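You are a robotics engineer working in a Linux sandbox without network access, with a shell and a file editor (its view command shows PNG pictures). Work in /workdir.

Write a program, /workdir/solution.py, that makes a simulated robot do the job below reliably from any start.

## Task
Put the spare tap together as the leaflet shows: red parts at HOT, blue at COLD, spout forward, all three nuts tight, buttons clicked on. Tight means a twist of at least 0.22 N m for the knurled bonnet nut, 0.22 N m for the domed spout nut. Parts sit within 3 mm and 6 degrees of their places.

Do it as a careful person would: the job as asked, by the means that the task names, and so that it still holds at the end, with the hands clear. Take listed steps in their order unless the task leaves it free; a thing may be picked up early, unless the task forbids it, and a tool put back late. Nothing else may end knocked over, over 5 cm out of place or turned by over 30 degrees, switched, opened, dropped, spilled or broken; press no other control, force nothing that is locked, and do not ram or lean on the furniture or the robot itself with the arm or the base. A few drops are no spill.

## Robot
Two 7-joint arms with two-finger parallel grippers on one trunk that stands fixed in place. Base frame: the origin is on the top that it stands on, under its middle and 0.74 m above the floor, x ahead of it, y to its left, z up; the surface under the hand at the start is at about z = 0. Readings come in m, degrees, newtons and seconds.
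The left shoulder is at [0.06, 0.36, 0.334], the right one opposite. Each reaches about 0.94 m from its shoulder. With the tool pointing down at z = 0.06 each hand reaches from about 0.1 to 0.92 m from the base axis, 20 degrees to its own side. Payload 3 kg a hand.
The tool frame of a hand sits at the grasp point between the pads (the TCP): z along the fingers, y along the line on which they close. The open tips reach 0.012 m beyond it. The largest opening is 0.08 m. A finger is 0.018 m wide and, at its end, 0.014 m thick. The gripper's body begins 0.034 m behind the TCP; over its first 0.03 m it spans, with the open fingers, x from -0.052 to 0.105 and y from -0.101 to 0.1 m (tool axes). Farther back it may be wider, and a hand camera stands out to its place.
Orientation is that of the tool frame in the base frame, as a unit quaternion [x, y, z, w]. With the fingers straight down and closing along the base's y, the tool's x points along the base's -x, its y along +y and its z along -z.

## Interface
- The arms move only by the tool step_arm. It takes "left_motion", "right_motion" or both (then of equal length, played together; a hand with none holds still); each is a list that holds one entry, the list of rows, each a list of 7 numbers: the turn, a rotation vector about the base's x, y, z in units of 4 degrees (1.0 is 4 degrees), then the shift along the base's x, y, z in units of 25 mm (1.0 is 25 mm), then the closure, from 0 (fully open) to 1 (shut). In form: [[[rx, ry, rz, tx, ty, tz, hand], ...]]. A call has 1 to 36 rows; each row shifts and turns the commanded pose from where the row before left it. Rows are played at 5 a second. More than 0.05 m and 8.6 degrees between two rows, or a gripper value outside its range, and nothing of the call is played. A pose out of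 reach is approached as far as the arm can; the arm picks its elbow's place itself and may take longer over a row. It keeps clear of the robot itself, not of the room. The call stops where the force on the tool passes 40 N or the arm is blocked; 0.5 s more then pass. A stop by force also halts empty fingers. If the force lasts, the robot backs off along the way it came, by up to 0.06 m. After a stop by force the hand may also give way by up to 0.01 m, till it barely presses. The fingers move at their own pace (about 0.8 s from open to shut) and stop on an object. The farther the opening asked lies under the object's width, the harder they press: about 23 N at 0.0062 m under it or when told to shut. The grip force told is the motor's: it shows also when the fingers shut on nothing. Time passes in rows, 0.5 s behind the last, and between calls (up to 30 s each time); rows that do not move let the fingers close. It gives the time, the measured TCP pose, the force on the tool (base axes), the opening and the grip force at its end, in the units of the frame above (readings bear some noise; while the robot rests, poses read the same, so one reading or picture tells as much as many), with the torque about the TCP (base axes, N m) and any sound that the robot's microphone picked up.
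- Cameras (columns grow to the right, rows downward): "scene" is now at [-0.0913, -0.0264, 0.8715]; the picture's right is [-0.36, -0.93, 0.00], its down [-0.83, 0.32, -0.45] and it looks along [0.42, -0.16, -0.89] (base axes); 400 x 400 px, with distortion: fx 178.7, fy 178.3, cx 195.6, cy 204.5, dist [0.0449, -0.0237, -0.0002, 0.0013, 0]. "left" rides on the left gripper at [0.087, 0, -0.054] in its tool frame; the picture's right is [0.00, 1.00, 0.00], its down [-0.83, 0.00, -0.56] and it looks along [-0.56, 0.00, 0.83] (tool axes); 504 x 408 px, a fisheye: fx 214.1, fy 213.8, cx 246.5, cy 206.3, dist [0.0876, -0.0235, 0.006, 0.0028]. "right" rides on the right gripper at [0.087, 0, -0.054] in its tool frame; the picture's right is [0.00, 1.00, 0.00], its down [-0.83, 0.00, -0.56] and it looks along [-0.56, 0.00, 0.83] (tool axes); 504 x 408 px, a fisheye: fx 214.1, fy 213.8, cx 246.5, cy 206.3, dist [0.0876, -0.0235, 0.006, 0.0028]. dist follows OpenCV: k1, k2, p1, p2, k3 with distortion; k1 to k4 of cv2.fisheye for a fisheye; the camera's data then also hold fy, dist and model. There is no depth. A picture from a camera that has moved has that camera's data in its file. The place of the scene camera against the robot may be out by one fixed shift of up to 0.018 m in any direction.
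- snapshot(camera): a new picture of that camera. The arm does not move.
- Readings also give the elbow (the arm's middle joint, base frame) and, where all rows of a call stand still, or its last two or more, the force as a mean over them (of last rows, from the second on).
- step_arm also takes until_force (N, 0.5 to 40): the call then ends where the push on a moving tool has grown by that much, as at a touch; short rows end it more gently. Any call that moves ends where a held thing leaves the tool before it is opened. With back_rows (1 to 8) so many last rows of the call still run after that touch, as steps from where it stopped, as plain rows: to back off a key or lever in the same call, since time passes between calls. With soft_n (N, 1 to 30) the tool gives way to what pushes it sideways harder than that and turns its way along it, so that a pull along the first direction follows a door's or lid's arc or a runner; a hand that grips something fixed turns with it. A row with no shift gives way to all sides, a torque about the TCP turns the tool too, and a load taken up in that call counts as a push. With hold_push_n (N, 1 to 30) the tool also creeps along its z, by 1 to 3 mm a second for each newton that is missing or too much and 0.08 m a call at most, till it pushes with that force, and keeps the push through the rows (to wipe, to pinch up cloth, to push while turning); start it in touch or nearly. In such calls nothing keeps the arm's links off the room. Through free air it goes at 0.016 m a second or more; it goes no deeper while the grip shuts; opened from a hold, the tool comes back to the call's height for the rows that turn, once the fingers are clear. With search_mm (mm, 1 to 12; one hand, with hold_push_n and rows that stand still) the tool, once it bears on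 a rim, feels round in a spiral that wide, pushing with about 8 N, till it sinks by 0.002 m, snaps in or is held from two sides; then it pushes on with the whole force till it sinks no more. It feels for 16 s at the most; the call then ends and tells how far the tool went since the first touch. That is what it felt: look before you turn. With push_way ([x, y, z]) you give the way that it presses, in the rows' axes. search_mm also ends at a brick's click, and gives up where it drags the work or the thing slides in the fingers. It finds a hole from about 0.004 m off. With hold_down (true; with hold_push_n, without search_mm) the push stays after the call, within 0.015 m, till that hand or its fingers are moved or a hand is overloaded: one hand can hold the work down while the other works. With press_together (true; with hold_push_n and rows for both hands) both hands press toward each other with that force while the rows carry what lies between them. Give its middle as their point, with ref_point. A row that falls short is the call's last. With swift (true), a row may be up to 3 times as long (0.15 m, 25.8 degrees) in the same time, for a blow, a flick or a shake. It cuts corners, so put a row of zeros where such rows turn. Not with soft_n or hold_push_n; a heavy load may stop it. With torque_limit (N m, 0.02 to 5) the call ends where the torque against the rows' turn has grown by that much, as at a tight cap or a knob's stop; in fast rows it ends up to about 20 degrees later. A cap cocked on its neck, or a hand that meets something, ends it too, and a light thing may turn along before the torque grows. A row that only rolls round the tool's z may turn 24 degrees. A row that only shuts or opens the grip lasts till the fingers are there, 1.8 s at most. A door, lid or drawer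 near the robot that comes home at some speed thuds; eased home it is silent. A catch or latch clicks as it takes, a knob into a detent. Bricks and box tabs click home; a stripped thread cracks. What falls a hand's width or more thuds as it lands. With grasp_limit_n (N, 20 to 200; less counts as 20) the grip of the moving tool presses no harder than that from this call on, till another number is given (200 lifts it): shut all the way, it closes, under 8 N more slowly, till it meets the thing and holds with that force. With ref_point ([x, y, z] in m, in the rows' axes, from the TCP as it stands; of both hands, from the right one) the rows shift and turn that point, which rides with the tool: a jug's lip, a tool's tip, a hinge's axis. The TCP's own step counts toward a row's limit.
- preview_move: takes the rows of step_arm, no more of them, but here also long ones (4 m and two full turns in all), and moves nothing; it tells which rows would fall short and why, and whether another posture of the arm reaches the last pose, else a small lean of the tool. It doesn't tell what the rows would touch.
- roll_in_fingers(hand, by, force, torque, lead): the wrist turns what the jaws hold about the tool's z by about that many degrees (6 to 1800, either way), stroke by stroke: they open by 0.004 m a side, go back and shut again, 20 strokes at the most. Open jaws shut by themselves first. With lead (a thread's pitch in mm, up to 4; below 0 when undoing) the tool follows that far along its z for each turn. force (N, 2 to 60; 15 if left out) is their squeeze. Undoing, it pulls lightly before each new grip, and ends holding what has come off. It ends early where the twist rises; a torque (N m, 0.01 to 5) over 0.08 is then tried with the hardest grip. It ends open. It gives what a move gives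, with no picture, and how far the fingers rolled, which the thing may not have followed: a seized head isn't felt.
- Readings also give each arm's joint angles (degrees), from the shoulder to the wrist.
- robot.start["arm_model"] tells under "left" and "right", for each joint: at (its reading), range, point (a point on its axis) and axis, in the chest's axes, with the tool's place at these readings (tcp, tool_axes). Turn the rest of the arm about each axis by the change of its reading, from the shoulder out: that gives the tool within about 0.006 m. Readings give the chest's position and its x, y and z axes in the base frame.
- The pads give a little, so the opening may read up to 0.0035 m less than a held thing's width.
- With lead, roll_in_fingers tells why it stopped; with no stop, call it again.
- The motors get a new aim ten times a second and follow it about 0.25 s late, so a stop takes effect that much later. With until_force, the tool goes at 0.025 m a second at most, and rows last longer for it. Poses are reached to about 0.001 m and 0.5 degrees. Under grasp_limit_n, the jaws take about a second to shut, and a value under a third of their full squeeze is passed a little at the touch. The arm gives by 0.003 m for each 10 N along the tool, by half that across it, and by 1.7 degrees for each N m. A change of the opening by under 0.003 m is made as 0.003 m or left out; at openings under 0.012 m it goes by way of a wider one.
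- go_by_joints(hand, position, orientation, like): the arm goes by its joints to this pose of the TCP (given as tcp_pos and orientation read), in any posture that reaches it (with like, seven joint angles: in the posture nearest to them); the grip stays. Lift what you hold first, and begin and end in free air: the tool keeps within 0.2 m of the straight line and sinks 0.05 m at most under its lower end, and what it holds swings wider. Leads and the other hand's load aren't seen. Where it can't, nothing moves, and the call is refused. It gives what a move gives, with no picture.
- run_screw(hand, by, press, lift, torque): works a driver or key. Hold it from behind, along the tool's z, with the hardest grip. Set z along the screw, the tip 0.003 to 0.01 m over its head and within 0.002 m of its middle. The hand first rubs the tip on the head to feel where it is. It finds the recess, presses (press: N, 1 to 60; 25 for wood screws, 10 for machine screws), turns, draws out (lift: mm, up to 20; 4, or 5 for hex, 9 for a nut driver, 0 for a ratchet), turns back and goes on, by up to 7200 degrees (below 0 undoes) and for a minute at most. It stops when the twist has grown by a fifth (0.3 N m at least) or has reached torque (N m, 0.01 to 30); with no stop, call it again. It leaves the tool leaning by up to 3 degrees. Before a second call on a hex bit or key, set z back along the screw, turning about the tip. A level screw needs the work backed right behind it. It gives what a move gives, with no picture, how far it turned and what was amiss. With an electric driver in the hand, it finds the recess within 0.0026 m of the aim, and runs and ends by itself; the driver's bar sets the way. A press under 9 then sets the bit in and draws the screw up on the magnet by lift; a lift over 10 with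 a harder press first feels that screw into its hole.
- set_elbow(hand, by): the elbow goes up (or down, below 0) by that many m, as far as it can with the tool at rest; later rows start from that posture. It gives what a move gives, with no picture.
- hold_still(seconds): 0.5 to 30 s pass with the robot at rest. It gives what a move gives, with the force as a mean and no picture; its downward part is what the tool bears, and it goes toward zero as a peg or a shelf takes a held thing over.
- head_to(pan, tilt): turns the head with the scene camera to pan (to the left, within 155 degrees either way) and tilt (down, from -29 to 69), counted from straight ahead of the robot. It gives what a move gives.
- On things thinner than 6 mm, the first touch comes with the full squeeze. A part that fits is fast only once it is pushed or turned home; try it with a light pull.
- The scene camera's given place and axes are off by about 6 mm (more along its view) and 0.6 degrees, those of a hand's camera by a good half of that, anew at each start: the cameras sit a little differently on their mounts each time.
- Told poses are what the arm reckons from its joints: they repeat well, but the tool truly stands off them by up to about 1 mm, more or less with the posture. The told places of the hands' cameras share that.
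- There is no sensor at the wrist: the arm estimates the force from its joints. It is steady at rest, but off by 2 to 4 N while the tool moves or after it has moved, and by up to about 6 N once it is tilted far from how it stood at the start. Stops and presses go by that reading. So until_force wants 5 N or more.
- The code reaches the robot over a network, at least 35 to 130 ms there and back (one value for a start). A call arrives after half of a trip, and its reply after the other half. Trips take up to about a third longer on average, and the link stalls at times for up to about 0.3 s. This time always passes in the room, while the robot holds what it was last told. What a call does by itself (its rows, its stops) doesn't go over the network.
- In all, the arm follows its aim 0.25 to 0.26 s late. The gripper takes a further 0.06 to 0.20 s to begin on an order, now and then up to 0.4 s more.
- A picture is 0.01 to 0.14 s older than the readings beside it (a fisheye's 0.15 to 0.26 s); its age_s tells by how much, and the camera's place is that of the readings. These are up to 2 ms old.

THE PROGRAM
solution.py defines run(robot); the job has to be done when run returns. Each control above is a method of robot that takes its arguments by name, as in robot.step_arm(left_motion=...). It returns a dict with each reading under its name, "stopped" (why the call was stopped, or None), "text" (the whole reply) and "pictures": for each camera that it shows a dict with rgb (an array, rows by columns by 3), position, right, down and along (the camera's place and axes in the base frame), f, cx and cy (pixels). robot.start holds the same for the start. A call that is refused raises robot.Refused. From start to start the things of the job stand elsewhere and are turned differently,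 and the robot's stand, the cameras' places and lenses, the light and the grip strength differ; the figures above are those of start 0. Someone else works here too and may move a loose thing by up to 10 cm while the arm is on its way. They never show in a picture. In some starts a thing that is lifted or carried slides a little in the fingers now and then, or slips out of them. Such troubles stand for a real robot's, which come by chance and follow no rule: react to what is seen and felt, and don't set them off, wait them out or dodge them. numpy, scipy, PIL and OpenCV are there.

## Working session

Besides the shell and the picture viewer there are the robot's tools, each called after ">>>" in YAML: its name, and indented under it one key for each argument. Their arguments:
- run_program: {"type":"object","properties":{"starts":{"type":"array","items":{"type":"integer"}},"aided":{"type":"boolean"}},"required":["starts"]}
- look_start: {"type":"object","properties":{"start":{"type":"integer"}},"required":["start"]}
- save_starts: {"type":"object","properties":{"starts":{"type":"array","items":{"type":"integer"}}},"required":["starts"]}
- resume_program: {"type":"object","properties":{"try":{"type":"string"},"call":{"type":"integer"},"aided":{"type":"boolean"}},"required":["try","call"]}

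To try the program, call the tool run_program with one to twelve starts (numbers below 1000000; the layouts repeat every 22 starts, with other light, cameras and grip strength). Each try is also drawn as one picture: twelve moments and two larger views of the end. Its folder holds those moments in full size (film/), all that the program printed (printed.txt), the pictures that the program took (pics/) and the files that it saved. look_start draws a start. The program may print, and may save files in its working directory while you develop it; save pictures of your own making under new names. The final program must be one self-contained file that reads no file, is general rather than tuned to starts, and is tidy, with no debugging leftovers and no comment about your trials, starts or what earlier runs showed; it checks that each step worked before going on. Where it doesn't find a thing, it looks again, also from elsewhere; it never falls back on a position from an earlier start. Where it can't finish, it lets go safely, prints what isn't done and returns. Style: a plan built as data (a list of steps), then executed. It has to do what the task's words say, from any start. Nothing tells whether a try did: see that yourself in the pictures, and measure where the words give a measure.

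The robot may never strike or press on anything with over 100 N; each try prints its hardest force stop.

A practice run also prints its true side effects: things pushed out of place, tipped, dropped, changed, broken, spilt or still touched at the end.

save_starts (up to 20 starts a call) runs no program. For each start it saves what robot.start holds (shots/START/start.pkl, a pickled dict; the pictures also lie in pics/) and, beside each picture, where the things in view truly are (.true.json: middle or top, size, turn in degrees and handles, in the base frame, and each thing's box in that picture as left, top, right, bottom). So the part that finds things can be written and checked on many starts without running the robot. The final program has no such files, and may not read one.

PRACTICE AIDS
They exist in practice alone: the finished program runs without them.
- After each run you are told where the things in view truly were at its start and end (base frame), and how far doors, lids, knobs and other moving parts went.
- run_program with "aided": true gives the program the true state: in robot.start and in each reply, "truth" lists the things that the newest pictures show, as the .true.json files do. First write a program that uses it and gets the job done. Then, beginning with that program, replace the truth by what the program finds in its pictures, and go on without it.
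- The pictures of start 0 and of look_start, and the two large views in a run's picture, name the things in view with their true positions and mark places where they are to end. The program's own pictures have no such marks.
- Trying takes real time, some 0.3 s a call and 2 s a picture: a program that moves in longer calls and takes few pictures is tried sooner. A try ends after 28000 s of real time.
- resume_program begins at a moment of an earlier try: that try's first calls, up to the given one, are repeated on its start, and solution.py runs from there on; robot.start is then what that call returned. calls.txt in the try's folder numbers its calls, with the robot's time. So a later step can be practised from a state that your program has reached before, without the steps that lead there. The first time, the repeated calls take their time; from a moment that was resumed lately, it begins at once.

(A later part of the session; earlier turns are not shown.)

```bash
cd /workdir && cat src/c_tap.py src/c_tz_room.py src/d_parts.py src/e_spout.py
```

```text
# ---------------------------------------------------------------- the tap

TABLE = Grid((-0.04, -0.78), (0.76, 0.38), 2 * MM)
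PORTS = {"hot": vec(0, 0.102, 0.0615), "cold": vec(0, -0.102, 0.0615), "post": vec(0, 0, 0.1032)}
PORT_RADIUS = 0.0127
TAP_BRASS = Shape([((0, 102, 50), (0, 102, 61.4), 12.7), ((0, -102, 50), (0, -102, 61.4), 12.7),
                   ((0, 0, 50), (0, 0, 103.1), 12.35)])
FIXED = 1e-7    # the spread of a parameter that a fit is to leave alone


def find_tap(views):
    """The tap's rough frame (x away from the labels, y towards HOT), or None."""
    def port_likeness(layer):
        metal = brass(layer.rgb)
        return (layer.mean(metal, 0.009, 0.013) - layer.mean(metal, 0.016, 0.020) + layer.circle(PORT_RADIUS)) / 2
    grid = TABLE
    evidence = {z: fuse(views, grid, z, port_likeness, margin=0.016, doubt=1.0)[0] for z in {port[2] for port in PORTS.values()}}
    headings = [turn("z", yaw) for yaw in np.arange(0, 180, 0.5)]
    posts = grid.peaks(evidence[PORTS["post"][2]], 0.01, 0.1)[:12]
    frames = [Pose(vec(*xy, 0), heading) for _, xy in posts for heading in headings]
    if not frames:
        return None
    scores = np.mean([grid.read(evidence[port[2]], np.array([frame @ port for frame in frames]))
                      for port in PORTS.values()], axis=0)
    if scores.max() < 0.3:
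        return None
    best = frames[int(scores.argmax())]
    label = box_points((-0.046, 0.088, 0.03), (-0.036, 0.115, 0.03), 2 * MM)

    def labels_fit(frame):
        return sum((colour(rgb) * shown).sum() for view in views for colour, side in ((red, 1), (blue, -1))
                   for rgb, shown in [view.colours(frame @ (label * (1, side, 1)))])
    return max((best, best @ Pose(np.zeros(3), turn("z", 180))), key=labels_fit)


def calibrate(views, tap, doubt):
    """Fit one camera's offset and the tap's frame to the brass ports; also gives the share that fits."""
    correction = np.zeros(6)
    spread = [0.005] * 3 + [0.01] * 3 + [doubt, doubt, FIXED, FIXED, FIXED, 4 * doubt]
    for reach in (8, 5, 3, 2, 1.5, 1.5):
        for view in views:
            view.correct(correction)
        edges = [find_edges(view, TAP_BRASS, tap, reach, creases=False, tone=yellowness) for view in views]
        weights = np.concatenate([e.weights for e in edges])

        def misses(change):
            for view in views:
                view.correct(correction + change[:6])
            return np.concatenate([e.misses(tap.nudged(change[6:])) for e in edges])
        change = robust_fit(misses, weights, spread, reach / 4)
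        share = float(np.mean(weights * (np.abs(misses(change)) < 0.8)))
        correction, tap = correction + change[:6], tap.nudged(change[6:])
    return correction, tap, share


def white_balance(views, tap):
    """Gains that make the tap's chrome deck a light neutral grey."""
    deck = tap @ np.array([(x, y, 0.05) for x in (-0.015, 0, 0.015) for y in (-0.07, -0.055, 0.055, 0.07)])
    colours = np.concatenate([rgb[shown] for view in views for rgb, shown in [view.colours(deck)]])
    return 185 / np.median(colours[colours[:, 1] >= np.median(colours[:, 1])], axis=0)

# ---------------------------------------------------------------- the things that stand about

SPOUT_REST = ((-113, -36, 0), (113, 36, 14)), ((-102, -16, 14), (-64, 16, 46)), ((64, -16, 14), (102, 16, 46))
CARTRIDGE_HOLDER = (((-80, -20, 0), (80, 20, 13)),)
LEAFLET_SLOPE, LEAFLET_HEIGHT = 2.0, 0.27


def wood(rgb):
    r, g, b = np.moveaxis(rgb, -1, 0) + 6
    return ramp(r / b, 1.15, 1.5) * ramp(r / g, 1.05, 1.2)


def paper(rgb):
    r, g, b = np.moveaxis(rgb, -1, 0) + 6
    return ramp(b / r, 1.3, 1.17) * ramp(g / r, 0.84, 0.9) * ramp(g / r, 1.17, 1.1)


def find_board(views, grid, boxes, known):
    """The frame of a wooden board, whose first box is its plate, or None."""
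    half = vec(*boxes[0][1]) * MM
    brown, *edge = fuse(views, grid, half[2], lambda layer: [wood(layer.rgb), *layer.edge], 3)
    best = 0.15, None
    for yaw in range(0, 180, 3):
        turned, (cos, sin) = Turned(grid, yaw), turn("z", 2 * yaw)[:2, 0]
        facing, plate = turned.of(np.float32(edge[0] * cos + edge[1] * sin)), turned.of(brown * ~known)
        sides = [-turned.strip(facing, (half[0], 0.002), (0, side * half[1])).clip(-1, 0) for side in (1, -1)]
        ends = sum(turned.strip(facing, (0.002, half[1]), (side * half[0], 0)) for side in (1, -1)).clip(0, 2) / 2
        inside, share = turned.strip(plate, half[:2]), np.prod(half[:2] / (half[:2] + 0.01))
        round_it = (turned.strip(plate, half[:2] + 0.01) - share * inside) / (1 - share)
        score = turned.back(np.float32(np.cbrt(sides[0] * sides[1] * ends) * inside ** 2 * (1.2 - round_it)))
        if score.max() > best[0]:
            best = score.max(), Pose(vec(*grid.xy.reshape(-1, 2)[score.argmax()], 0), turn("z", yaw))
    return best[1]


def leaflet_heights(views, grid, known):
    """Heights of the leaflets: sheets that lean back from a straight white edge on the table."""
    def cells(span):
        return round(span / grid.cell)
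    tone, white = fuse(views, grid, 0.0, lambda layer: [whiteness(layer.rgb) - 4, paper(layer.rgb)], 2)
    rise = np.roll(tone, -cells(0.004), 0) - np.roll(tone, cells(0.004), 0)
    edge = (rise > 0.18) & (np.roll(white, -cells(0.004), 0) > 0.75)
    edge = ndimage.binary_opening(ndimage.maximum_filter(edge, (3, 1)), np.ones((1, cells(0.05))))
    sheet = ndimage.uniform_filter(white, (cells(0.1), cells(0.02)))
    foot = edge & (np.roll(sheet, -cells(0.05), 0) > 0.45) & ~known
    feet, count = ndimage.label(ndimage.binary_dilation(foot, np.ones((3, cells(0.04)))))
    heights = np.zeros(grid.shape)
    for label in range(1, count + 1):
        points = grid.xy[foot & (feet == label)]
        slope, offset = stats.siegelslopes(points[:, 0], points[:, 1])
        points = points[np.abs(points[:, 0] - offset - slope * points[:, 1]) < 0.005]
        slope, offset = np.polyfit(points[:, 1], points[:, 0], 1)
        back, along = unit(vec(1, -slope)), unit(vec(slope, 1))
        beside = np.maximum((points @ along).min() - grid.xy @ along, grid.xy @ along - (points @ along).max())
        behind = (grid.xy - (offset, 0)) @ back + 0.002
        heights = np.maximum(heights, (beside < 0.002) * np.clip(behind * LEAFLET_SLOPE, 0, LEAFLET_HEIGHT))
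    return heights


def clutter(views, grid):
    """From 0 to 1, how much each cell differs from the bare surface round it."""
    picture = np.dstack(fuse(views, grid, 0.006, lambda layer: np.moveaxis(layer.rgb, -1, 0), 3)).clip(0, 255)
    change = np.log(picture + 20) - np.log(cv2.medianBlur(picture.astype(np.uint8), 41) + 20.0)
    return ramp(np.abs(change).mean(-1) + np.ptp(change, axis=-1), 0.3, 0.5)


# ---------------------------------------------------------------- the small parts

@dataclass(frozen=True)
class Look:
    """What stands out of a part in a picture: a face, by its tone and that much contrast, and marks.

    A mark is (tone, height, band of radii, band to compare it with, contrast between the two), in mm.
    """
    face: Shape
    tone: object
    contrast: float
    marks: tuple


@dataclass(frozen=True)
class Grip:
    """The fingertips' height over the part's foot, the width there, the squeeze and the most lean."""
    height: float
    width: float
    squeeze: float = 200.0
    lean: float = 30.0


@dataclass(frozen=True, eq=False)
class Kind:
    name: str
    shape: Shape
    grip: Grip
    look: Look

    @property
    def height(self):
        return self.shape.skin[:, 2].max()

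    @property
    def radius(self):
        return max(radius for _, _, radius in self.shape.pieces)


@dataclass(eq=False)
class Sighting:
    kind: Kind
    pose: Pose
    score: float


def cartridge(name, colour):
    shape = Shape.turned([(0, 14, 8.5), (14, 16.5, 12.1), (16.5, 58.6, 4.4)])
    marks = (colour, 15, (0, 11), (18, 22), 0.6), (colour, 55, (0, 3), (18, 22), 0.5)
    return Kind(name, shape, Grip(0.042, 0.009), Look(shape, colour, 0.4, marks))


def button(name, colour):
    shape = Shape.turned([(0, 9.2, 8.6)])
    return Kind(name, shape, Grip(0.002, 0.018), Look(shape, colour, 0.4, ((colour, 7, (0, 7), (11, 14), 0.6),)))


SEAT = Kind("rubber seat", Shape.turned([(0, 11, 8.7)], [(11, 3.8)]), Grip(0.006, 0.0175, squeeze=20),
            Look(Shape.turned([(0, 11, 8.7)]), darkness, 0.25, ((darkness, 8, (3, 8), (11, 15), 0.45),)))
RED_CARTRIDGE, BLUE_CARTRIDGE = cartridge("red cartridge", red), cartridge("blue cartridge", blue)
BONNET_NUT = Kind("bonnet nut", Shape.turned([(0, 15, 16.8)], [(15, 6.7)]), Grip(0.009, 0.035, lean=0),
                  Look(Shape.turned([(14.5, 15, 16.8)], [(15, 6.7)]), whiteness, 0.3,
                       ((whiteness, 15, (9, 15), (20, 24), 0.45), (whiteness, 15, (8, 11), (0, 4), 0.7))))
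KNOB = Kind("knob", Shape.turned([(0, 5, 20.4), (5, 29.4, 22.4)], [(31.9, 4.4)]), Grip(0.014, 0.046),
            Look(Shape.turned([(4, 30, 21.5)], [(31.9, 4.4)]), whiteness, 0.07,
                 ((whiteness, 28, (7, 17), (28, 33), 0.15), (whiteness, 32, (6, 12), (0, 2.5), 0.4))))
RED_BUTTON, BLUE_BUTTON = button("red button", red), button("blue button", blue)
DIVERTER = Kind("diverter", Shape.turned([(0, 21, 7.3), (21, 33, 3.9)]), Grip(0.025, 0.008),
                Look(Shape.turned([(16, 21, 7.3)]), brass, 0.1,
                     ((brass, 19, (3, 7), (12, 16), 0.2), (whiteness, 33, (0, 3), (6, 9), 0.4))))
RING = Kind("bearing ring", Shape.turned([(0, 7, 18.9)], [(0, 13.4), (7, 13.4)]), Grip(0.001, 0.038),
            Look(Shape.turned([(5, 7, 18.9)], [(5, 13.4), (7, 13.4)]), whiteness, 0.3,
                 ((whiteness, 7, (14.5, 18), (21, 25), 0.45), (whiteness, 7, (14.5, 18), (7, 11), 0.45))))
DOMED_NUT = Kind("domed nut", Shape.turned([(0, 19.5, 19), (19.5, 22.7, 17.2)]), Grip(0.004, 0.038, lean=0),
                 Look(Shape.turned([(22, 22.7, 17.2)]), whiteness, 0.3,
                      ((whiteness, 22, (0, 6), (22, 26), 0.45), (whiteness, 22, (11, 16), (20, 24), 0.45))))
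KINDS = (SEAT, RED_CARTRIDGE, BLUE_CARTRIDGE, BONNET_NUT, KNOB, RED_BUTTON, BLUE_BUTTON, DIVERTER, RING, DOMED_NUT)
ON_A_LEVEL = [0.003, 0.003] + [FIXED] * 4


def mark_maps(views, kinds, grid, foot=0.0):
    """For each kind, how well its marks show over each cell, from 0 to 1."""
    def show(layer, marks):
        tones = {tone: tone(layer.rgb) for tone in {mark[0] for mark in marks}}
        return [np.tanh((layer.mean(tones[tone], *vec(*inside) * MM) - layer.mean(tones[tone], *vec(*outside) * MM)) / contrast)
                for tone, _, inside, outside, contrast in marks]
    every, maps = {mark for kind in kinds for mark in kind.look.marks}, {}
    for height in {mark[1] for mark in every}:
        marks = [mark for mark in every if mark[1] == height]
        shown = fuse(views, grid, foot + height * MM, functools.partial(show, marks=marks), len(marks), 0.018, 0.5)
        maps.update(zip(marks, shown.clip(0)))
    return {kind: np.prod([maps[mark] for mark in kind.look.marks], axis=0) ** (1 / len(kind.look.marks)) for kind in kinds}


def stands_out(views, kind, pose):
    return float(silhouette(views, kind.look.face, pose, kind.look.tone, kind.look.contrast)[0])


def overlap(one, other):
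    return length((one.pose.p - other.pose.p)[:2]) < 0.8 * (one.kind.radius + other.kind.radius)


def sight_parts(views, grid, known):
    """The small parts that stand on the table, outside the known cells; the best seen first."""
    found = []
    for kind, marks in mark_maps(views, KINDS, grid).items():
        for score, xy in grid.peaks(marks * ~known, 0.012, 0.4)[:8]:
            near = nearest_views(views, vec(*xy, 0), 4)
            if near:
                pose, _ = fit_pose(near, kind.shape, Pose(vec(*xy, 0)), ON_A_LEVEL, (3, 2, 1.5))
                found.append(Sighting(kind, pose, score * stands_out(near, kind, pose)))
    kept = []
    for seen in sorted(found, key=lambda seen: -seen.score):
        if seen.score > 0.3 and not any(overlap(seen, other) for other in kept):
            kept.append(seen)
    return kept


def level_shifts(reach, step=0.6 * MM):
    steps = np.arange(-reach, reach + step / 2, step)
    return np.array([(x, y, 0) for x in steps for y in steps if np.hypot(x, y) <= reach])


def sight_again(views, seen, reach=0.006):
    """A part's exact place, near where it was seen."""
    kind, look = seen.kind, seen.kind.look
    shifts = level_shifts(reach)
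    pose = seen.pose + shifts[silhouette(views, look.face, seen.pose, look.tone, look.contrast, shifts).argmax()]
    pose, _ = fit_pose(views, kind.shape, pose, ON_A_LEVEL, (2, 1.5, 1.5))
    return Sighting(kind, pose, stands_out(views, kind, pose))


# ---------------------------------------------------------------- finding the spout

SPOUT_SHAPE = Shape([((0, 0, 0), (0, 0, 29.8), 18.85), ((16, 0, 14.4), (158, 0, 60), 8), ((158, 0, 60), (163, 0, 55.3), 8),
                     ((163, 0, 55.3), (165.4, 0, 44.7), 8), ((165.4, 0, 44.7), (166.4, 0, 31), 9.7)],
                    [((0, 0, 0), 13.8), ((0, 0, 29.8), 13.8)])
SPOUT = Kind("spout", SPOUT_SHAPE, Grip(0.0, 0.016), None)
TUBE_ROOT, TUBE_END = SPOUT_SHAPE.pieces[1][:2]
TUBE_WAY = unit(TUBE_END - TUBE_ROOT)


def stripes(views, grid, known, count):
    """Pale stripes as wide as the spout's tube, each as (middle, direction)."""
    best, headings = np.zeros(grid.shape), np.zeros(grid.shape)
    for z in (0.015, 0.03, 0.045, 0.06):
        pale = fuse(views, grid, z, lambda layer: whiteness(layer.rgb) - 4)[0]
        for heading in range(0, 180, 6):
            turned = Turned(grid, heading)
            tone = turned.of(pale)
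            ridge = turned.strip(tone, (0.025, 0.005)) - np.maximum(*(turned.strip(tone, (0.025, 0.003), (0, side)) for side in (-0.0131, 0.0131)))
            score = turned.back(np.minimum(*(turned.strip(ridge, (0, 0), (end, 0)) for end in (-0.025, 0.025))))
            headings, best = np.where(score > best, heading, headings), np.maximum(score, best)
    for _, xy in grid.peaks(best * ~known, 0.04, 0.05)[:count]:
        yield vec(*xy, 0), turn("z", headings[grid.cells(xy)])[:, 0]


def tube_in_space(views, middle, way):
    """Two points on the axis of the tube whose stripe was seen here."""
    stations, aside, heights = np.linspace(-0.04, 0.04, 9), np.arange(-0.018, 0.019, 1.5 * MM), np.arange(0.006, 0.08, 3 * MM)
    s, l, z = np.meshgrid(stations, aside, heights, indexing="ij")
    points = middle + s[..., None] * way + l[..., None] * cross(UP, way) + z[..., None] * UP
    score = np.zeros(s.shape)
    for view in views:
        normal = unit(cross(way, points - view.pose.p))
        rgb, shown = view.colours(points + np.multiply.outer(vec(-10, 10, -5.5, -2, 2, 5.5) * MM, normal))
        tone = whiteness(rgb)
        score += shown.all(0) * np.clip(tone[2:].mean(0) - tone[:2].mean(0), -0.2, 0.8)
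    l0, z0, l1, z1 = np.indices(s.shape[1:] * 2).reshape(4, -1)
    total = sum(score[k, np.rint(l0 + (l1 - l0) * f).astype(int), np.rint(z0 + (z1 - z0) * f).astype(int)]
                for k, f in enumerate(np.linspace(0, 1, len(stations))))
    k = int(total.argmax())
    return points[0, l0[k], z0[k]], points[-1, l1[k], z1[k]]


def gleam(views, pose, shifts=((0, 0, 0),)):
    """How well the spout's skin is pale wherever it mirrors the ceiling, for each shift of the pose."""
    groups = np.minimum(SPOUT_SHAPE.owner, 2)
    total, count = np.zeros((3, len(shifts))), np.full((3, len(shifts)), 1.0)
    for view in views:
        eye = pose.local(view.pose.p)
        sight = unit(eye - SPOUT_SHAPE.skin)
        facing = (sight * SPOUT_SHAPE.normals).sum(1)
        mirrored = (2 * facing[:, None] * SPOUT_SHAPE.normals - sight) @ pose.R[2]
        bright = np.flatnonzero((facing > 0.3) & (mirrored > 0.1))
        bright = bright[~SPOUT_SHAPE.hides(eye, SPOUT_SHAPE.skin[bright])]
        rgb, shown = view.colours(pose @ SPOUT_SHAPE.skin[bright] + np.asarray(shifts)[:, None])
        weights = (groups[bright] == np.arange(3)[:, None]) * facing[bright]
        total += weights @ (shown * paper(rgb) * ramp(rgb[..., 1], 60, 100)).T
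        count += weights @ shown.T
    return (total / count).mean(0)


def fit_spout(views, pose, reaches=(4, 2.5, 1.5, 1.5)):
    """The pose drawn onto the edges, and how well it then fits."""
    pose, share = fit_pose(views, SPOUT_SHAPE, pose, [0.005] * 3 + [0.15] * 3, reaches)
    return Sighting(SPOUT, pose, float(share * gleam(views, pose)[0] * silhouette(views, SPOUT_SHAPE, pose, whiteness, 0.25)[0]))


def spout_in_hand(views, pose):
    """The spout's pose in the tool's frame, where the jaws leave it free to slide, to tip and to roll."""
    views = [view.from_the_tool() for view in views]
    tube = pose.R @ TUBE_WAY
    jaws = Pose(np.zeros(3), turn("y", -np.degrees(np.arctan2(tube[2], tube[0]))))
    starts = [jaws @ Pose(vec(slide, 0, 0), turn("y", tip) @ turn("x", roll)) @ jaws.inverse() @ pose
              for slide in (-0.003, 0.003) for tip in (-9, -4.5, 0, 4.5, 9) for roll in (-8, 0, 8)]
    return max((fit_pose(views, SPOUT_SHAPE, start, [0.004, 0.0005, 0.002, 0.15, 0.1, 0.005], (8, 5, 3, 2, 1.5), about=jaws)
                for start in starts), key=lambda fit: fit[1])


def spout_guesses(views, middle, way):
    """Poses of a spout whose tube shows as this stripe, the likeliest first."""
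    a, b = tube_in_space(views, middle, way)
    guesses = []
    for axis, roll in itertools.product((unit(b - a), unit(a - b)), range(0, 360, 15)):
        R = turn(axis, roll) @ Rotation.align_vectors([axis, UP], [TUBE_WAY, UP], [1e4, 1])[0].as_matrix()
        pose = Pose((a + b) / 2 - R @ (TUBE_ROOT + TUBE_END) / 2, R)
        shifts = np.outer(np.arange(-0.06, 0.061, 2.5 * MM), axis)
        scores = gleam(views, pose, shifts) * (silhouette(views, SPOUT_SHAPE, pose, whiteness, 0.25, shifts) + 0.3)
        guesses.append((scores.max(), pose + shifts[scores.argmax()]))
    return [pose for _, pose in sorted(guesses, key=lambda guess: -guess[0])]


def find_spout(views, grid, ground, last=None):
    """A sighting of the spout in any attitude, or None; ground holds the heights of what it may lie on."""
    def fits(near, poses):
        for pose in poses:
            seen = fit_spout(near, pose, (6, 4, 2.5, 1.5, 1.5))
            skin = seen.pose @ SPOUT_SHAPE.skin
            if seen.score > 0.1 and np.mean(skin[:, 2] < ground[TABLE.cells(skin)] - 0.008) < 0.05:
                yield seen
    found = list(fits(views, [last] if last else []))
    for middle, way in stripes(views, grid, cv2.dilate(ground, disc(2))[TABLE.cells(grid.xy)] > 0.048, 4):
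        near = nearest_views(views, middle + 0.03 * UP, 5)
        if len(near) > 1 and all(seen.score < 0.17 for seen in found):
            found += fits(near, spout_guesses(near, middle, way)[:6])
    return max(found, key=lambda seen: seen.score, default=None)
```

```bash
cd /workdir && cat src/g_arm.py src/h_bench.py src/i_scout.py
```

```text
# ---------------------------------------------------------------- arms

FULL_OPENING = 0.08
WRIST_BACK, WRIST_ASIDE = 0.207, 0.088      # the wrist's centre from the TCP
WRIST_REACH = (0.215, 0.712)                # of the wrist's centre from the shoulder
TWIST_RANGE = 150.0                         # either side of the middle
TUCKED = 0.36                               # from the shoulder, for a swing round it


def straight(start, goal, stride=0.03, swing=7.5):
    """Poses on the straight way to the goal, a row apart."""
    spin = Rotation.from_matrix(goal.R @ start.R.T).as_rotvec()
    count = max(1, int(np.ceil(max(length(goal.p - start.p) / stride, np.degrees(length(spin)) / swing))))
    return [start.nudged(np.concatenate([goal.p - start.p, spin]) * k / count) for k in range(1, count + 1)]


def camera_at(place, orientation):
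    """The tool's pose that puts its camera at this place."""
    return Pose(place - orientation @ CAMERA_MOUNT.p, orientation)


class Arm:
    """One arm: its readings, its reach, its moves and its camera."""

    def __init__(self, robot, side):
        self.robot, self.side = robot, side
        self.sign = 1 if side == "left" else -1
        self.shoulder = np.array(robot.start["chest position"]) + robot.start["arm_model"][side]["point"][0]
        self.twist_middle = -45.0 * self.sign
        self.parking = self.from_polar((60 * self.sign, TUCKED, 0.36, 0, 0, 0))
        self.correction, self.gain = np.zeros(6), np.ones(3)
        self.closure = 0.0
        self.held = None        # a sighting in the tool's frame
        self.heard = ""
        self._read(robot.start)

    def _read(self, reply):
        def value(name):
            return np.array(reply[f"{self.side}_{name}"], float)
        self.pose = Pose(value("tcp_pos"), Rotation.from_quat(value("orientation")).as_matrix())
        self.force, self.opening, self.elbow = value("wrist_force"), float(value("opening")), value("elbow")
        self.heard += "".join(line for line in reply.get("text", "").splitlines() if line.startswith("heard"))
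        return reply.get("stopped")

    # Poses about the shoulder: azimuth, radius, height, lean (two numbers) and twist.

    def polar(self, pose):
        offset = pose.p - self.shoulder
        azimuth = bearing(offset)
        local = turn("z", -azimuth) @ pose.R @ pointing_down()
        lean = unit(cross(UP, local[:, 2])) * angle_between(UP, local[:, 2])
        twist = bearing((Rotation.from_rotvec(-lean, degrees=True).as_matrix() @ local)[:, 0])
        twist = self.twist_middle + wrap(twist - self.twist_middle)
        return vec(azimuth, length(offset[:2]), pose.p[2], lean[0], lean[1], twist)

    def from_polar(self, polar):
        azimuth, radius, height, lean_x, lean_y, twist = polar
        place = self.shoulder * (1, 1, 0) + turn("z", azimuth) @ vec(radius, 0, height)
        lean = Rotation.from_rotvec([lean_x, lean_y, 0], degrees=True).as_matrix()
        return Pose(place, turn("z", azimuth) @ lean @ pointing_down(twist))

    def twist(self, pose):
        """The wrist's twist from the middle of its range."""
        return self.polar(pose)[5] - self.twist_middle

    def wrist(self, pose):
        """Where the wrist's centre is when the tool has this pose."""
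        along = pose.R[:, 2]
        flange = pose.p - WRIST_BACK * along
        outward = unit((flange - self.shoulder) * (1, 1, 0))
        return flange - WRIST_ASIDE * unit(cross(along, cross(UP, outward)))

    def spare_reach(self, pose):
        span = length(self.wrist(pose) - self.shoulder)
        return min(span - WRIST_REACH[0], WRIST_REACH[1] - span)

    def reaches(self, pose):
        return self.spare_reach(pose) > 0 and abs(self.twist(pose)) < TWIST_RANGE

    def within_reach(self, pose):
        """The pose, moved toward or away from the shoulder as far as the reach needs."""
        outward = unit((pose.p - self.shoulder) * (1, 1, 0))
        shifts = sorted(np.arange(-0.3, 0.3, 0.005), key=abs)
        return next((pose + outward * s for s in shifts if self.spare_reach(pose + outward * s) > 0.012), pose)

    def tucked(self, pose):
        """The pose, drawn in toward the shoulder."""
        offset = (pose.p - self.shoulder) * (1, 1, 0)
        return self.within_reach(pose + unit(offset) * min(TUCKED - length(offset), 0))

    def arc(self, start, goal):
        """A way round the shoulder that keeps the wrist's twist within its range."""
        a, b = self.polar(start), self.polar(goal)
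        change = b - a
        shift = np.hypot(np.radians(change[0]) * max(a[1], b[1]), length(change[1:3]))
        lean = np.radians(length(a[3:5]) + length(b[3:5]))
        swing = abs(change[0] + change[5]) + length(change[3:5]) + abs(change[0]) * lean
        count = max(1, int(np.ceil(max(shift / 0.04, swing / 7.8))))
        return [self.from_polar(a + change * k / count) for k in range(1, count + 1)]

    # Moves

    def _motion(self, poses):
        rows, last = [], self.pose
        for pose in poses:
            spin = Rotation.from_matrix(pose.R @ last.R.T).as_rotvec(degrees=True)
            rows.append([*map(float, spin / 4), *map(float, (pose.p - last.p) / 0.025), self.closure])
            last = pose
        return {f"{self.side}_motion": [rows]}

    def can_follow(self, poses):
        samples = poses[::-1][::len(poses) // 30 + 1][::-1]
        return "would fall short" not in self.robot.preview_move(**self._motion(samples))["text"]

    def play(self, poses, give=1.0, **options):
        """Lead the tool through these poses; gives the reason if the move was stopped.

        While the readings agree with the commanded pose, that pose is the steadier of the two and is kept.
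        give widens that agreement for moves in which the work bends the arm.
        """
        for first in range(0, len(poses), 36):
            rows = poses[first:first + 36]
            if first and length(rows[0].p - self.pose.p) > 0.048:
                return "it fell short of its way"
            start, aim = self.pose, rows[-1]
            stopped = self._read(self.robot.step_arm(**self._motion(rows), **options))
            if stopped:
                way = unit(aim.p - start.p)
                aim, give = Pose(start.p + way * ((self.pose.p - start.p) @ way), aim.R), 1.0
            if length(self.pose.p - aim.p) < 1.3 * MM * give and angle_apart(self.pose.R, aim.R) < 0.6 * give:
                self.pose = aim
            if stopped:
                return stopped
        return None

    def follow(self, poses):
        stopped = self.play(list(poses) + [poses[-1]])
        if stopped:
            raise Trouble(f"the {self.side} arm was stopped: {stopped}")
        if length(self.pose.p - poses[-1].p) > 0.012:
            raise Trouble(f"the {self.side} arm fell short of its aim")

    def move(self, goal, stride=0.03):
        self.follow(straight(self.pose, goal, stride))

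    def raise_elbow(self):
        """With the elbow swung out the tool stands well off its told place, so the elbow is kept up."""
        across = unit(cross(UP, self.wrist(self.pose) - self.shoulder))
        for _ in range(2):
            if abs((self.elbow - self.shoulder) @ across) > 0.04:
                self._read(self.robot.set_elbow(hand=self.side, by=0.3))

    def feel(self, goal, force, stride):
        """Move slowly until something resists with this force; tells whether it did."""
        return self.play(straight(self.pose, goal, stride), until_force=force) is not None

    def set_opening(self, opening, **options):
        self.closure = float(np.clip(1 - opening / FULL_OPENING, 0, 1))
        self.play([self.pose], give=4, **options)

    def grips(self, grip):
        """Whether the jaws are shut on something of this width."""
        return self.closure == 1 and max(grip.width - 0.0055, 0.004) < self.opening < grip.width + 0.002

    def look(self):
        self.play([self.pose])
        picture = self.robot.snapshot(camera=self.side)["pictures"][self.side]
        return View(picture, self.pose.p, self.opening, self.correction, self.gain)


# ---------------------------------------------------------------- what is where

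TAP_BODY = ((-47, -136, 0), (47, 136, 30)), ((-31, -130, 0), (31, 130, 50)), ((-12, -160, 0), (12, 160, 8))
WALL_AND_SHELF = ((260, -700, 0), (400, 800, 900)), ((45, -700, 0), (260, -530, 900))      # from the tap
ROBOT_POST = ((-120, -33, 0), (83, 33, 110)), ((-40, -40, 0), (26, 40, 900)), ((-40, -56, 0), (40, 56, 50))
ARM_FLANGE = (((-100, -98, 0), (25, 98, 22)),)
ARM_BASE = Shape.turned([(0, 140, 76), (140, 420, 64)])
MARGINS = (0.0, 0.002, 0.005, 0.010)
BLOCKED = -1.0
HAND_BODY = np.concatenate([box_points(*box, 8 * MM) for box in hand_boxes(0)[:-6]])
WRIST = 0.062 * unit(box_points((-1, -1, -1), (1, 1, 1), 0.25))


def block_tops(frame, boxes):
    return frame @ np.concatenate([box_points(vec(*low[:2], high[2]) * MM, vec(*high) * MM, 1.4 * MM)
                                   for low, high in boxes])


def stamped(heights, *clouds):
    heights = heights.astype(np.float32)
    for points in clouds:
        np.maximum.at(heights, TABLE.cells(points), points[:, 2])
    return heights


def finger_points(opening):
    return np.concatenate([box_points(*box, 4 * MM) for box in hand_boxes(opening)[-6:]])


def hands_gap(one, other):
    """The room between two hands at these poses, with their jaws half open."""
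    boxes = hand_boxes(0.048)
    points = other.local(one @ np.concatenate([HAND_BODY, finger_points(0.048)]))
    points = points[points[:, 2] > -0.13, None]
    return float(np.linalg.norm(np.maximum(boxes[:, 0] - points, points - boxes[:, 1]).clip(0), axis=-1).min(initial=1.0))


class Relief:
    """A height map of what the hands have to keep clear of."""

    def __init__(self, heights):
        heights = cv2.morphologyEx(heights, cv2.MORPH_CLOSE, disc(1))
        self.grown = {}
        for margin in MARGINS:
            grown = cv2.dilate(heights, disc(round(margin / TABLE.cell)))
            self.grown[margin] = np.where(grown > 0, grown + margin, -MM)

    def room(self, points):
        """The widest of the margins by which these points stay clear, or BLOCKED."""
        cells, heights = np.ravel_multi_index(TABLE.cells(points), TABLE.shape), points[:, 2]
        return next((margin for margin in MARGINS[::-1] if (heights > self.grown[margin].take(cells)).all()), BLOCKED)

    def body_room(self, arm, pose):
        points = np.concatenate([pose @ HAND_BODY, arm.wrist(pose) + WRIST])
        return self.room(points) if points[:, 2].min() > 0.005 else BLOCKED


class Bench:
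    """What is known about the table: the fixed things, the loose parts and what is on the tap."""

    def __init__(self, tap, arms, views):
        self.tap = tap
        self.loose, self.fitted = [], []
        self.snags = []     # poses that a hand was kept from reaching
        bases = [Pose(arm.shoulder * (1, 1, 0)) for arm in arms]
        self.fixtures = stamped(np.zeros(TABLE.shape), block_tops(tap, TAP_BODY), block_tops(Pose(np.zeros(3)), ROBOT_POST),
                                *(block_tops(base, ARM_FLANGE) for base in bases), *(base @ ARM_BASE.skin for base in bases))
        self.fixtures = stamped(np.maximum(self.fixtures, leaflet_heights(views, TABLE, TABLE.xy[..., 0] < tap.p[0] + 0.045)),
                                block_tops(Pose(tap.p), WALL_AND_SHELF))
        self.clutter = np.zeros(TABLE.shape)
        self.top = np.zeros(TABLE.shape, bool)      # where the table is known to be, as things stand round it

    def take_stock(self, views):
        """Find the boards, the spout and the small parts."""
        for boxes in (CARTRIDGE_HOLDER, SPOUT_REST):
            frame = find_board(views, TABLE, boxes, self.covered(TABLE))
            if frame:
                self.fixtures = stamped(self.fixtures, block_tops(frame, boxes))
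        self.clutter = clutter(views, TABLE)
        self.note_spout(views, TABLE)
        self.note_parts(views, TABLE)
        standing = [seen.pose.p for seen in self.loose if seen.score > 0.55 and seen.kind not in (SEAT, SPOUT)]
        standing = np.concatenate([np.stack(TABLE.cells(np.reshape(standing, (-1, 3))), 1),
                                   np.argwhere((self.fixtures > 0) & (TABLE.xy[..., 0] < self.tap.p[0] + 0.05))])
        hull = cv2.convexHull(standing[:, ::-1].astype(np.int32))
        self.top = cv2.dilate(cv2.fillConvexPoly(np.zeros(TABLE.shape, np.uint8), hull, 1), disc(15)) > 0

    def covered(self, grid, *more):
        """The cells of a grid that fixed things, and these clouds of points, cover."""
        return cv2.dilate(stamped(self.fixtures, *more), disc(2))[TABLE.cells(grid.xy)] > 0

    def sightings(self, kind):
        return sorted((seen for seen in self.loose if seen.kind is kind), key=lambda seen: -seen.score)

    def note_spout(self, views, grid, last=None):
        seen = find_spout(views, grid, self.fixtures, last)
        if seen:
            self.loose = [other for other in self.loose if other.kind is not SPOUT] + [seen]
        return seen

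    def note_parts(self, views, grid):
        """Add what these views show to what is known; gives what they show."""
        spout = [seen.pose @ SPOUT.shape.skin for seen in self.sightings(SPOUT)]
        found = sight_parts(views, grid, self.covered(grid, *spout))
        for seen in found:
            rivals = [other for other in self.loose if other.kind is not SPOUT and overlap(seen, other)]
            if all(seen.score > other.score for other in rivals):
                self.loose = [other for other in self.loose if other not in rivals] + [seen]
        return found

    def forget(self, seen):
        self.loose = [other for other in self.loose if other is not seen]

    def relief(self, without=(), bare_port=None, coming=()):
        """Everything that is there or coming, but for some sightings and for what stands on one port."""
        clouds = [seen.pose @ seen.kind.shape.skin for seen in self.loose if seen not in without]
        for points in (self.tap @ TAP_BRASS.skin, *(seen.pose @ seen.kind.shape.skin for seen in (*self.fitted, *coming))):
            if bare_port:
                points = points[np.linalg.norm((points - self.tap @ PORTS[bare_port])[:, :2], axis=1) > 0.026]
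            clouds.append(points)
        return Relief(stamped(self.fixtures, *clouds))


# ---------------------------------------------------------------- moving about and looking

SWEEPS = {  # camera places and attitudes (x, y, z, yaw, pitch) that cover the table
    "left": ((0.44, 0.2, 0.36, 0, 20), (0.28, 0.2, 0.3, -20, 30), (0.13, 0.12, 0.3, -60, 30), (0.29, 0.02, 0.3, -30, 25)),
    "right": ((0.44, 0.02, 0.36, 20, 20), (0.44, -0.18, 0.36, 10, 20), (0.3, -0.16, 0.3, 20, 25), (0.15, -0.16, 0.3, 60, 30),
              (0.44, -0.38, 0.36, 0, 20), (0.26, -0.36, 0.3, 0, 32), (0.2, -0.58, 0.3, -40, 30)),
}


class Scout:
    """Takes the arms over the table and keeps the bench's record up to date."""

    def __init__(self, robot):
        self.arms = [Arm(robot, "left"), Arm(robot, "right")]
        self.bench = self.worker = self.helper = None
        self.assembled = []     # the parts as they are to end

    def way(self, arm, goal, relief):
        """Poses that lead up, over and down to the goal, clear of everything; or None."""
        def climb(pose, height):
            return [arm.within_reach(pose + UP * rise) for rise in np.arange(0, max(height - pose.p[2], MM), 0.025)]

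        def clear(poses, margin):
            return all(relief.body_room(arm, pose) >= margin and relief.room(pose @ ahead) >= margin for pose in poses)
        ahead = finger_points(FULL_OPENING * (1 - arm.closure) if arm.held is None else arm.opening)
        if arm.held:
            ahead = np.concatenate([ahead, arm.held.pose @ arm.held.kind.shape.skin[::3]])
        direct = straight(arm.pose, goal)
        if len(direct) <= 4 and clear(direct, 0.005) and abs(arm.twist(goal) - arm.twist(arm.pose)) < 60:
            return direct
        for tuck, height in itertools.product((False, True), (0.19, 0.25, 0.31, 0.37, 0.43)):
            up, down = climb(arm.pose, height), climb(goal, height)[::-1]
            stops = [up[-1], arm.tucked(up[-1]), arm.tucked(down[0]), down[0]] if tuck else [up[-1], down[0]]
            over = [arm.within_reach(pose) for a, b in zip(stops, stops[1:]) for pose in arm.arc(a, b)]
            if clear(over, 0.010) and clear(down[:-1], 0.0):
                corners = [arm.pose, *up[1:], *over, *down[1:-1], goal]
                return [pose for a, b in zip(corners, corners[1:]) for pose in straight(a, b, 0.046, 8.4)]
        return None

    def try_go(self, arm, goal, relief=None, onward=(), park=True):
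        """Travel to the goal if there is a way to it and on to these poses; the other arm first gets out of it."""
        for other in self.arms:
            if park and other is not arm and length(other.pose.p - other.parking.p) > 0.02:
                self.go(other, other.parking, park=False)
        path = self.way(arm, goal, relief or self.bench.relief())
        if path is None or not arm.can_follow([*path, *onward]):
            return False
        arm.follow(path)
        arm.raise_elbow()
        return True

    def go(self, arm, goal, **options):
        if not self.try_go(arm, goal, **options):
            raise Trouble(f"the {arm.side} arm found no clear way")

    def sweep(self, shift=(0, 0, 0)):
        """Pictures of the whole table, by arm, taken from above everything that stands on it."""
        views = {}
        for arm in self.arms:
            arm.closure = 0.0
            arm.move(arm.within_reach(arm.pose + UP * max(0.36 - arm.pose.p[2], 0)))
            arm.move(arm.tucked(arm.pose))
        for arm in self.arms[::-1]:
            arm.follow(arm.arc(arm.pose, arm.parking))
        for arm in self.arms:
            views[arm] = []
            for *place, yaw, pitch in SWEEPS[arm.side]:
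                goal = camera_at(vec(*place) + shift, pointing_down(yaw, pitch))
                arm.follow(arm.arc(arm.pose, arm.within_reach(goal)))
                arm.raise_elbow()
                views[arm].append(arm.look())
            arm.move(arm.tucked(arm.pose))
            arm.follow(arm.arc(arm.pose, arm.parking))
        return views

    def survey(self):
        """Find the tap, calibrate both cameras on it and take stock of the table."""
        for shift in ((0, 0, 0), (-0.04, 0.05, 0.04)):
            views = self.sweep(shift)
            everything = [view for arm in self.arms for view in views[arm]]
            tap = find_tap(everything)
            if tap:
                break
        else:
            raise Trouble("the tap is nowhere to be seen")
        self.worker, self.helper = sorted(self.arms, key=lambda arm: length(arm.shoulder - tap.p))
        for arm in self.arms:
            arm.gain = white_balance(views[arm], tap)
            for view in views[arm]:
                view.balance(arm.gain)
        self.bench = Bench(tap, self.arms, everything)
        close = {arm: self.round_the_tap(arm) for arm in (self.helper, self.worker)}
        for arm, doubt in ((self.worker, 0.005), (self.helper, 0.0003)):
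            arm.correction, tap, share = calibrate(close[arm] + nearest_views(views[arm], tap.p, 3), tap, doubt)
            if arm is self.worker and share < 0.15:
                raise Trouble("the tap's ports do not show clearly enough")
            for view in views[arm] + close[arm]:
                view.correct(arm.correction)
            if arm is self.worker:
                self.bench = Bench(tap, self.arms, everything)
        beyond = self.peek(tap @ vec(0, -0.26, 0), 180)
        self.bench.take_stock(everything + close[self.worker] + [beyond] * bool(beyond))

    def round_the_tap(self, arm):
        """Pictures of the tap's ports from all sides."""
        views = []
        stops = (("hot", -135), ("post", -80), ("cold", -25), ("post", 25), ("hot", 80), ("cold", 135))
        for port, twist in stops if arm is self.worker else stops[::2]:
            place = self.bench.tap @ (PORTS[port] * (1, 1, 0) + UP * 0.16)
            yaw = bearing(place - arm.shoulder) + arm.twist_middle + twist
            if self.try_go(arm, arm.within_reach(Pose(place, pointing_down(yaw)))):
                views.append(arm.look())
        return views

    def peek(self, point, heading):
        """A picture of this point from a hand's height, from the side that the heading names; or None."""
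        place = point * (1, 1, 0) + turn("z", heading) @ vec(0.07, 0, 0.24)
        relief = self.bench.relief()
        for arm in (self.worker, self.helper):
            if arm.held:
                continue
            arm.closure = 0.0
            poses = [camera_at(place, pointing_down(yaw, pitch)) for yaw in range(0, 360, 30) for pitch in (10, 25, 40)]
            poses = [pose for pose in poses if arm.reaches(pose) and relief.body_room(arm, pose) >= 0.01]
            poses.sort(key=lambda pose: angle_between((pose @ CAMERA_MOUNT).R[:, 2], point - place)
                       + 0.15 * abs(arm.twist(pose) - arm.twist(arm.pose)))
            if any(self.try_go(arm, pose, relief) for pose in poses[:3]):
                return arm.look()
        return None

    def scan(self, point, first_heading=0):
        """Pictures of this point from three sides; the parts that they show are noted."""
        views = [view for k in range(3) for view in [self.peek(point, first_heading + 120 * k)] if view]
        self.bench.note_parts(views, Grid.around(point, 0.17, TABLE.cell))
        return views
```

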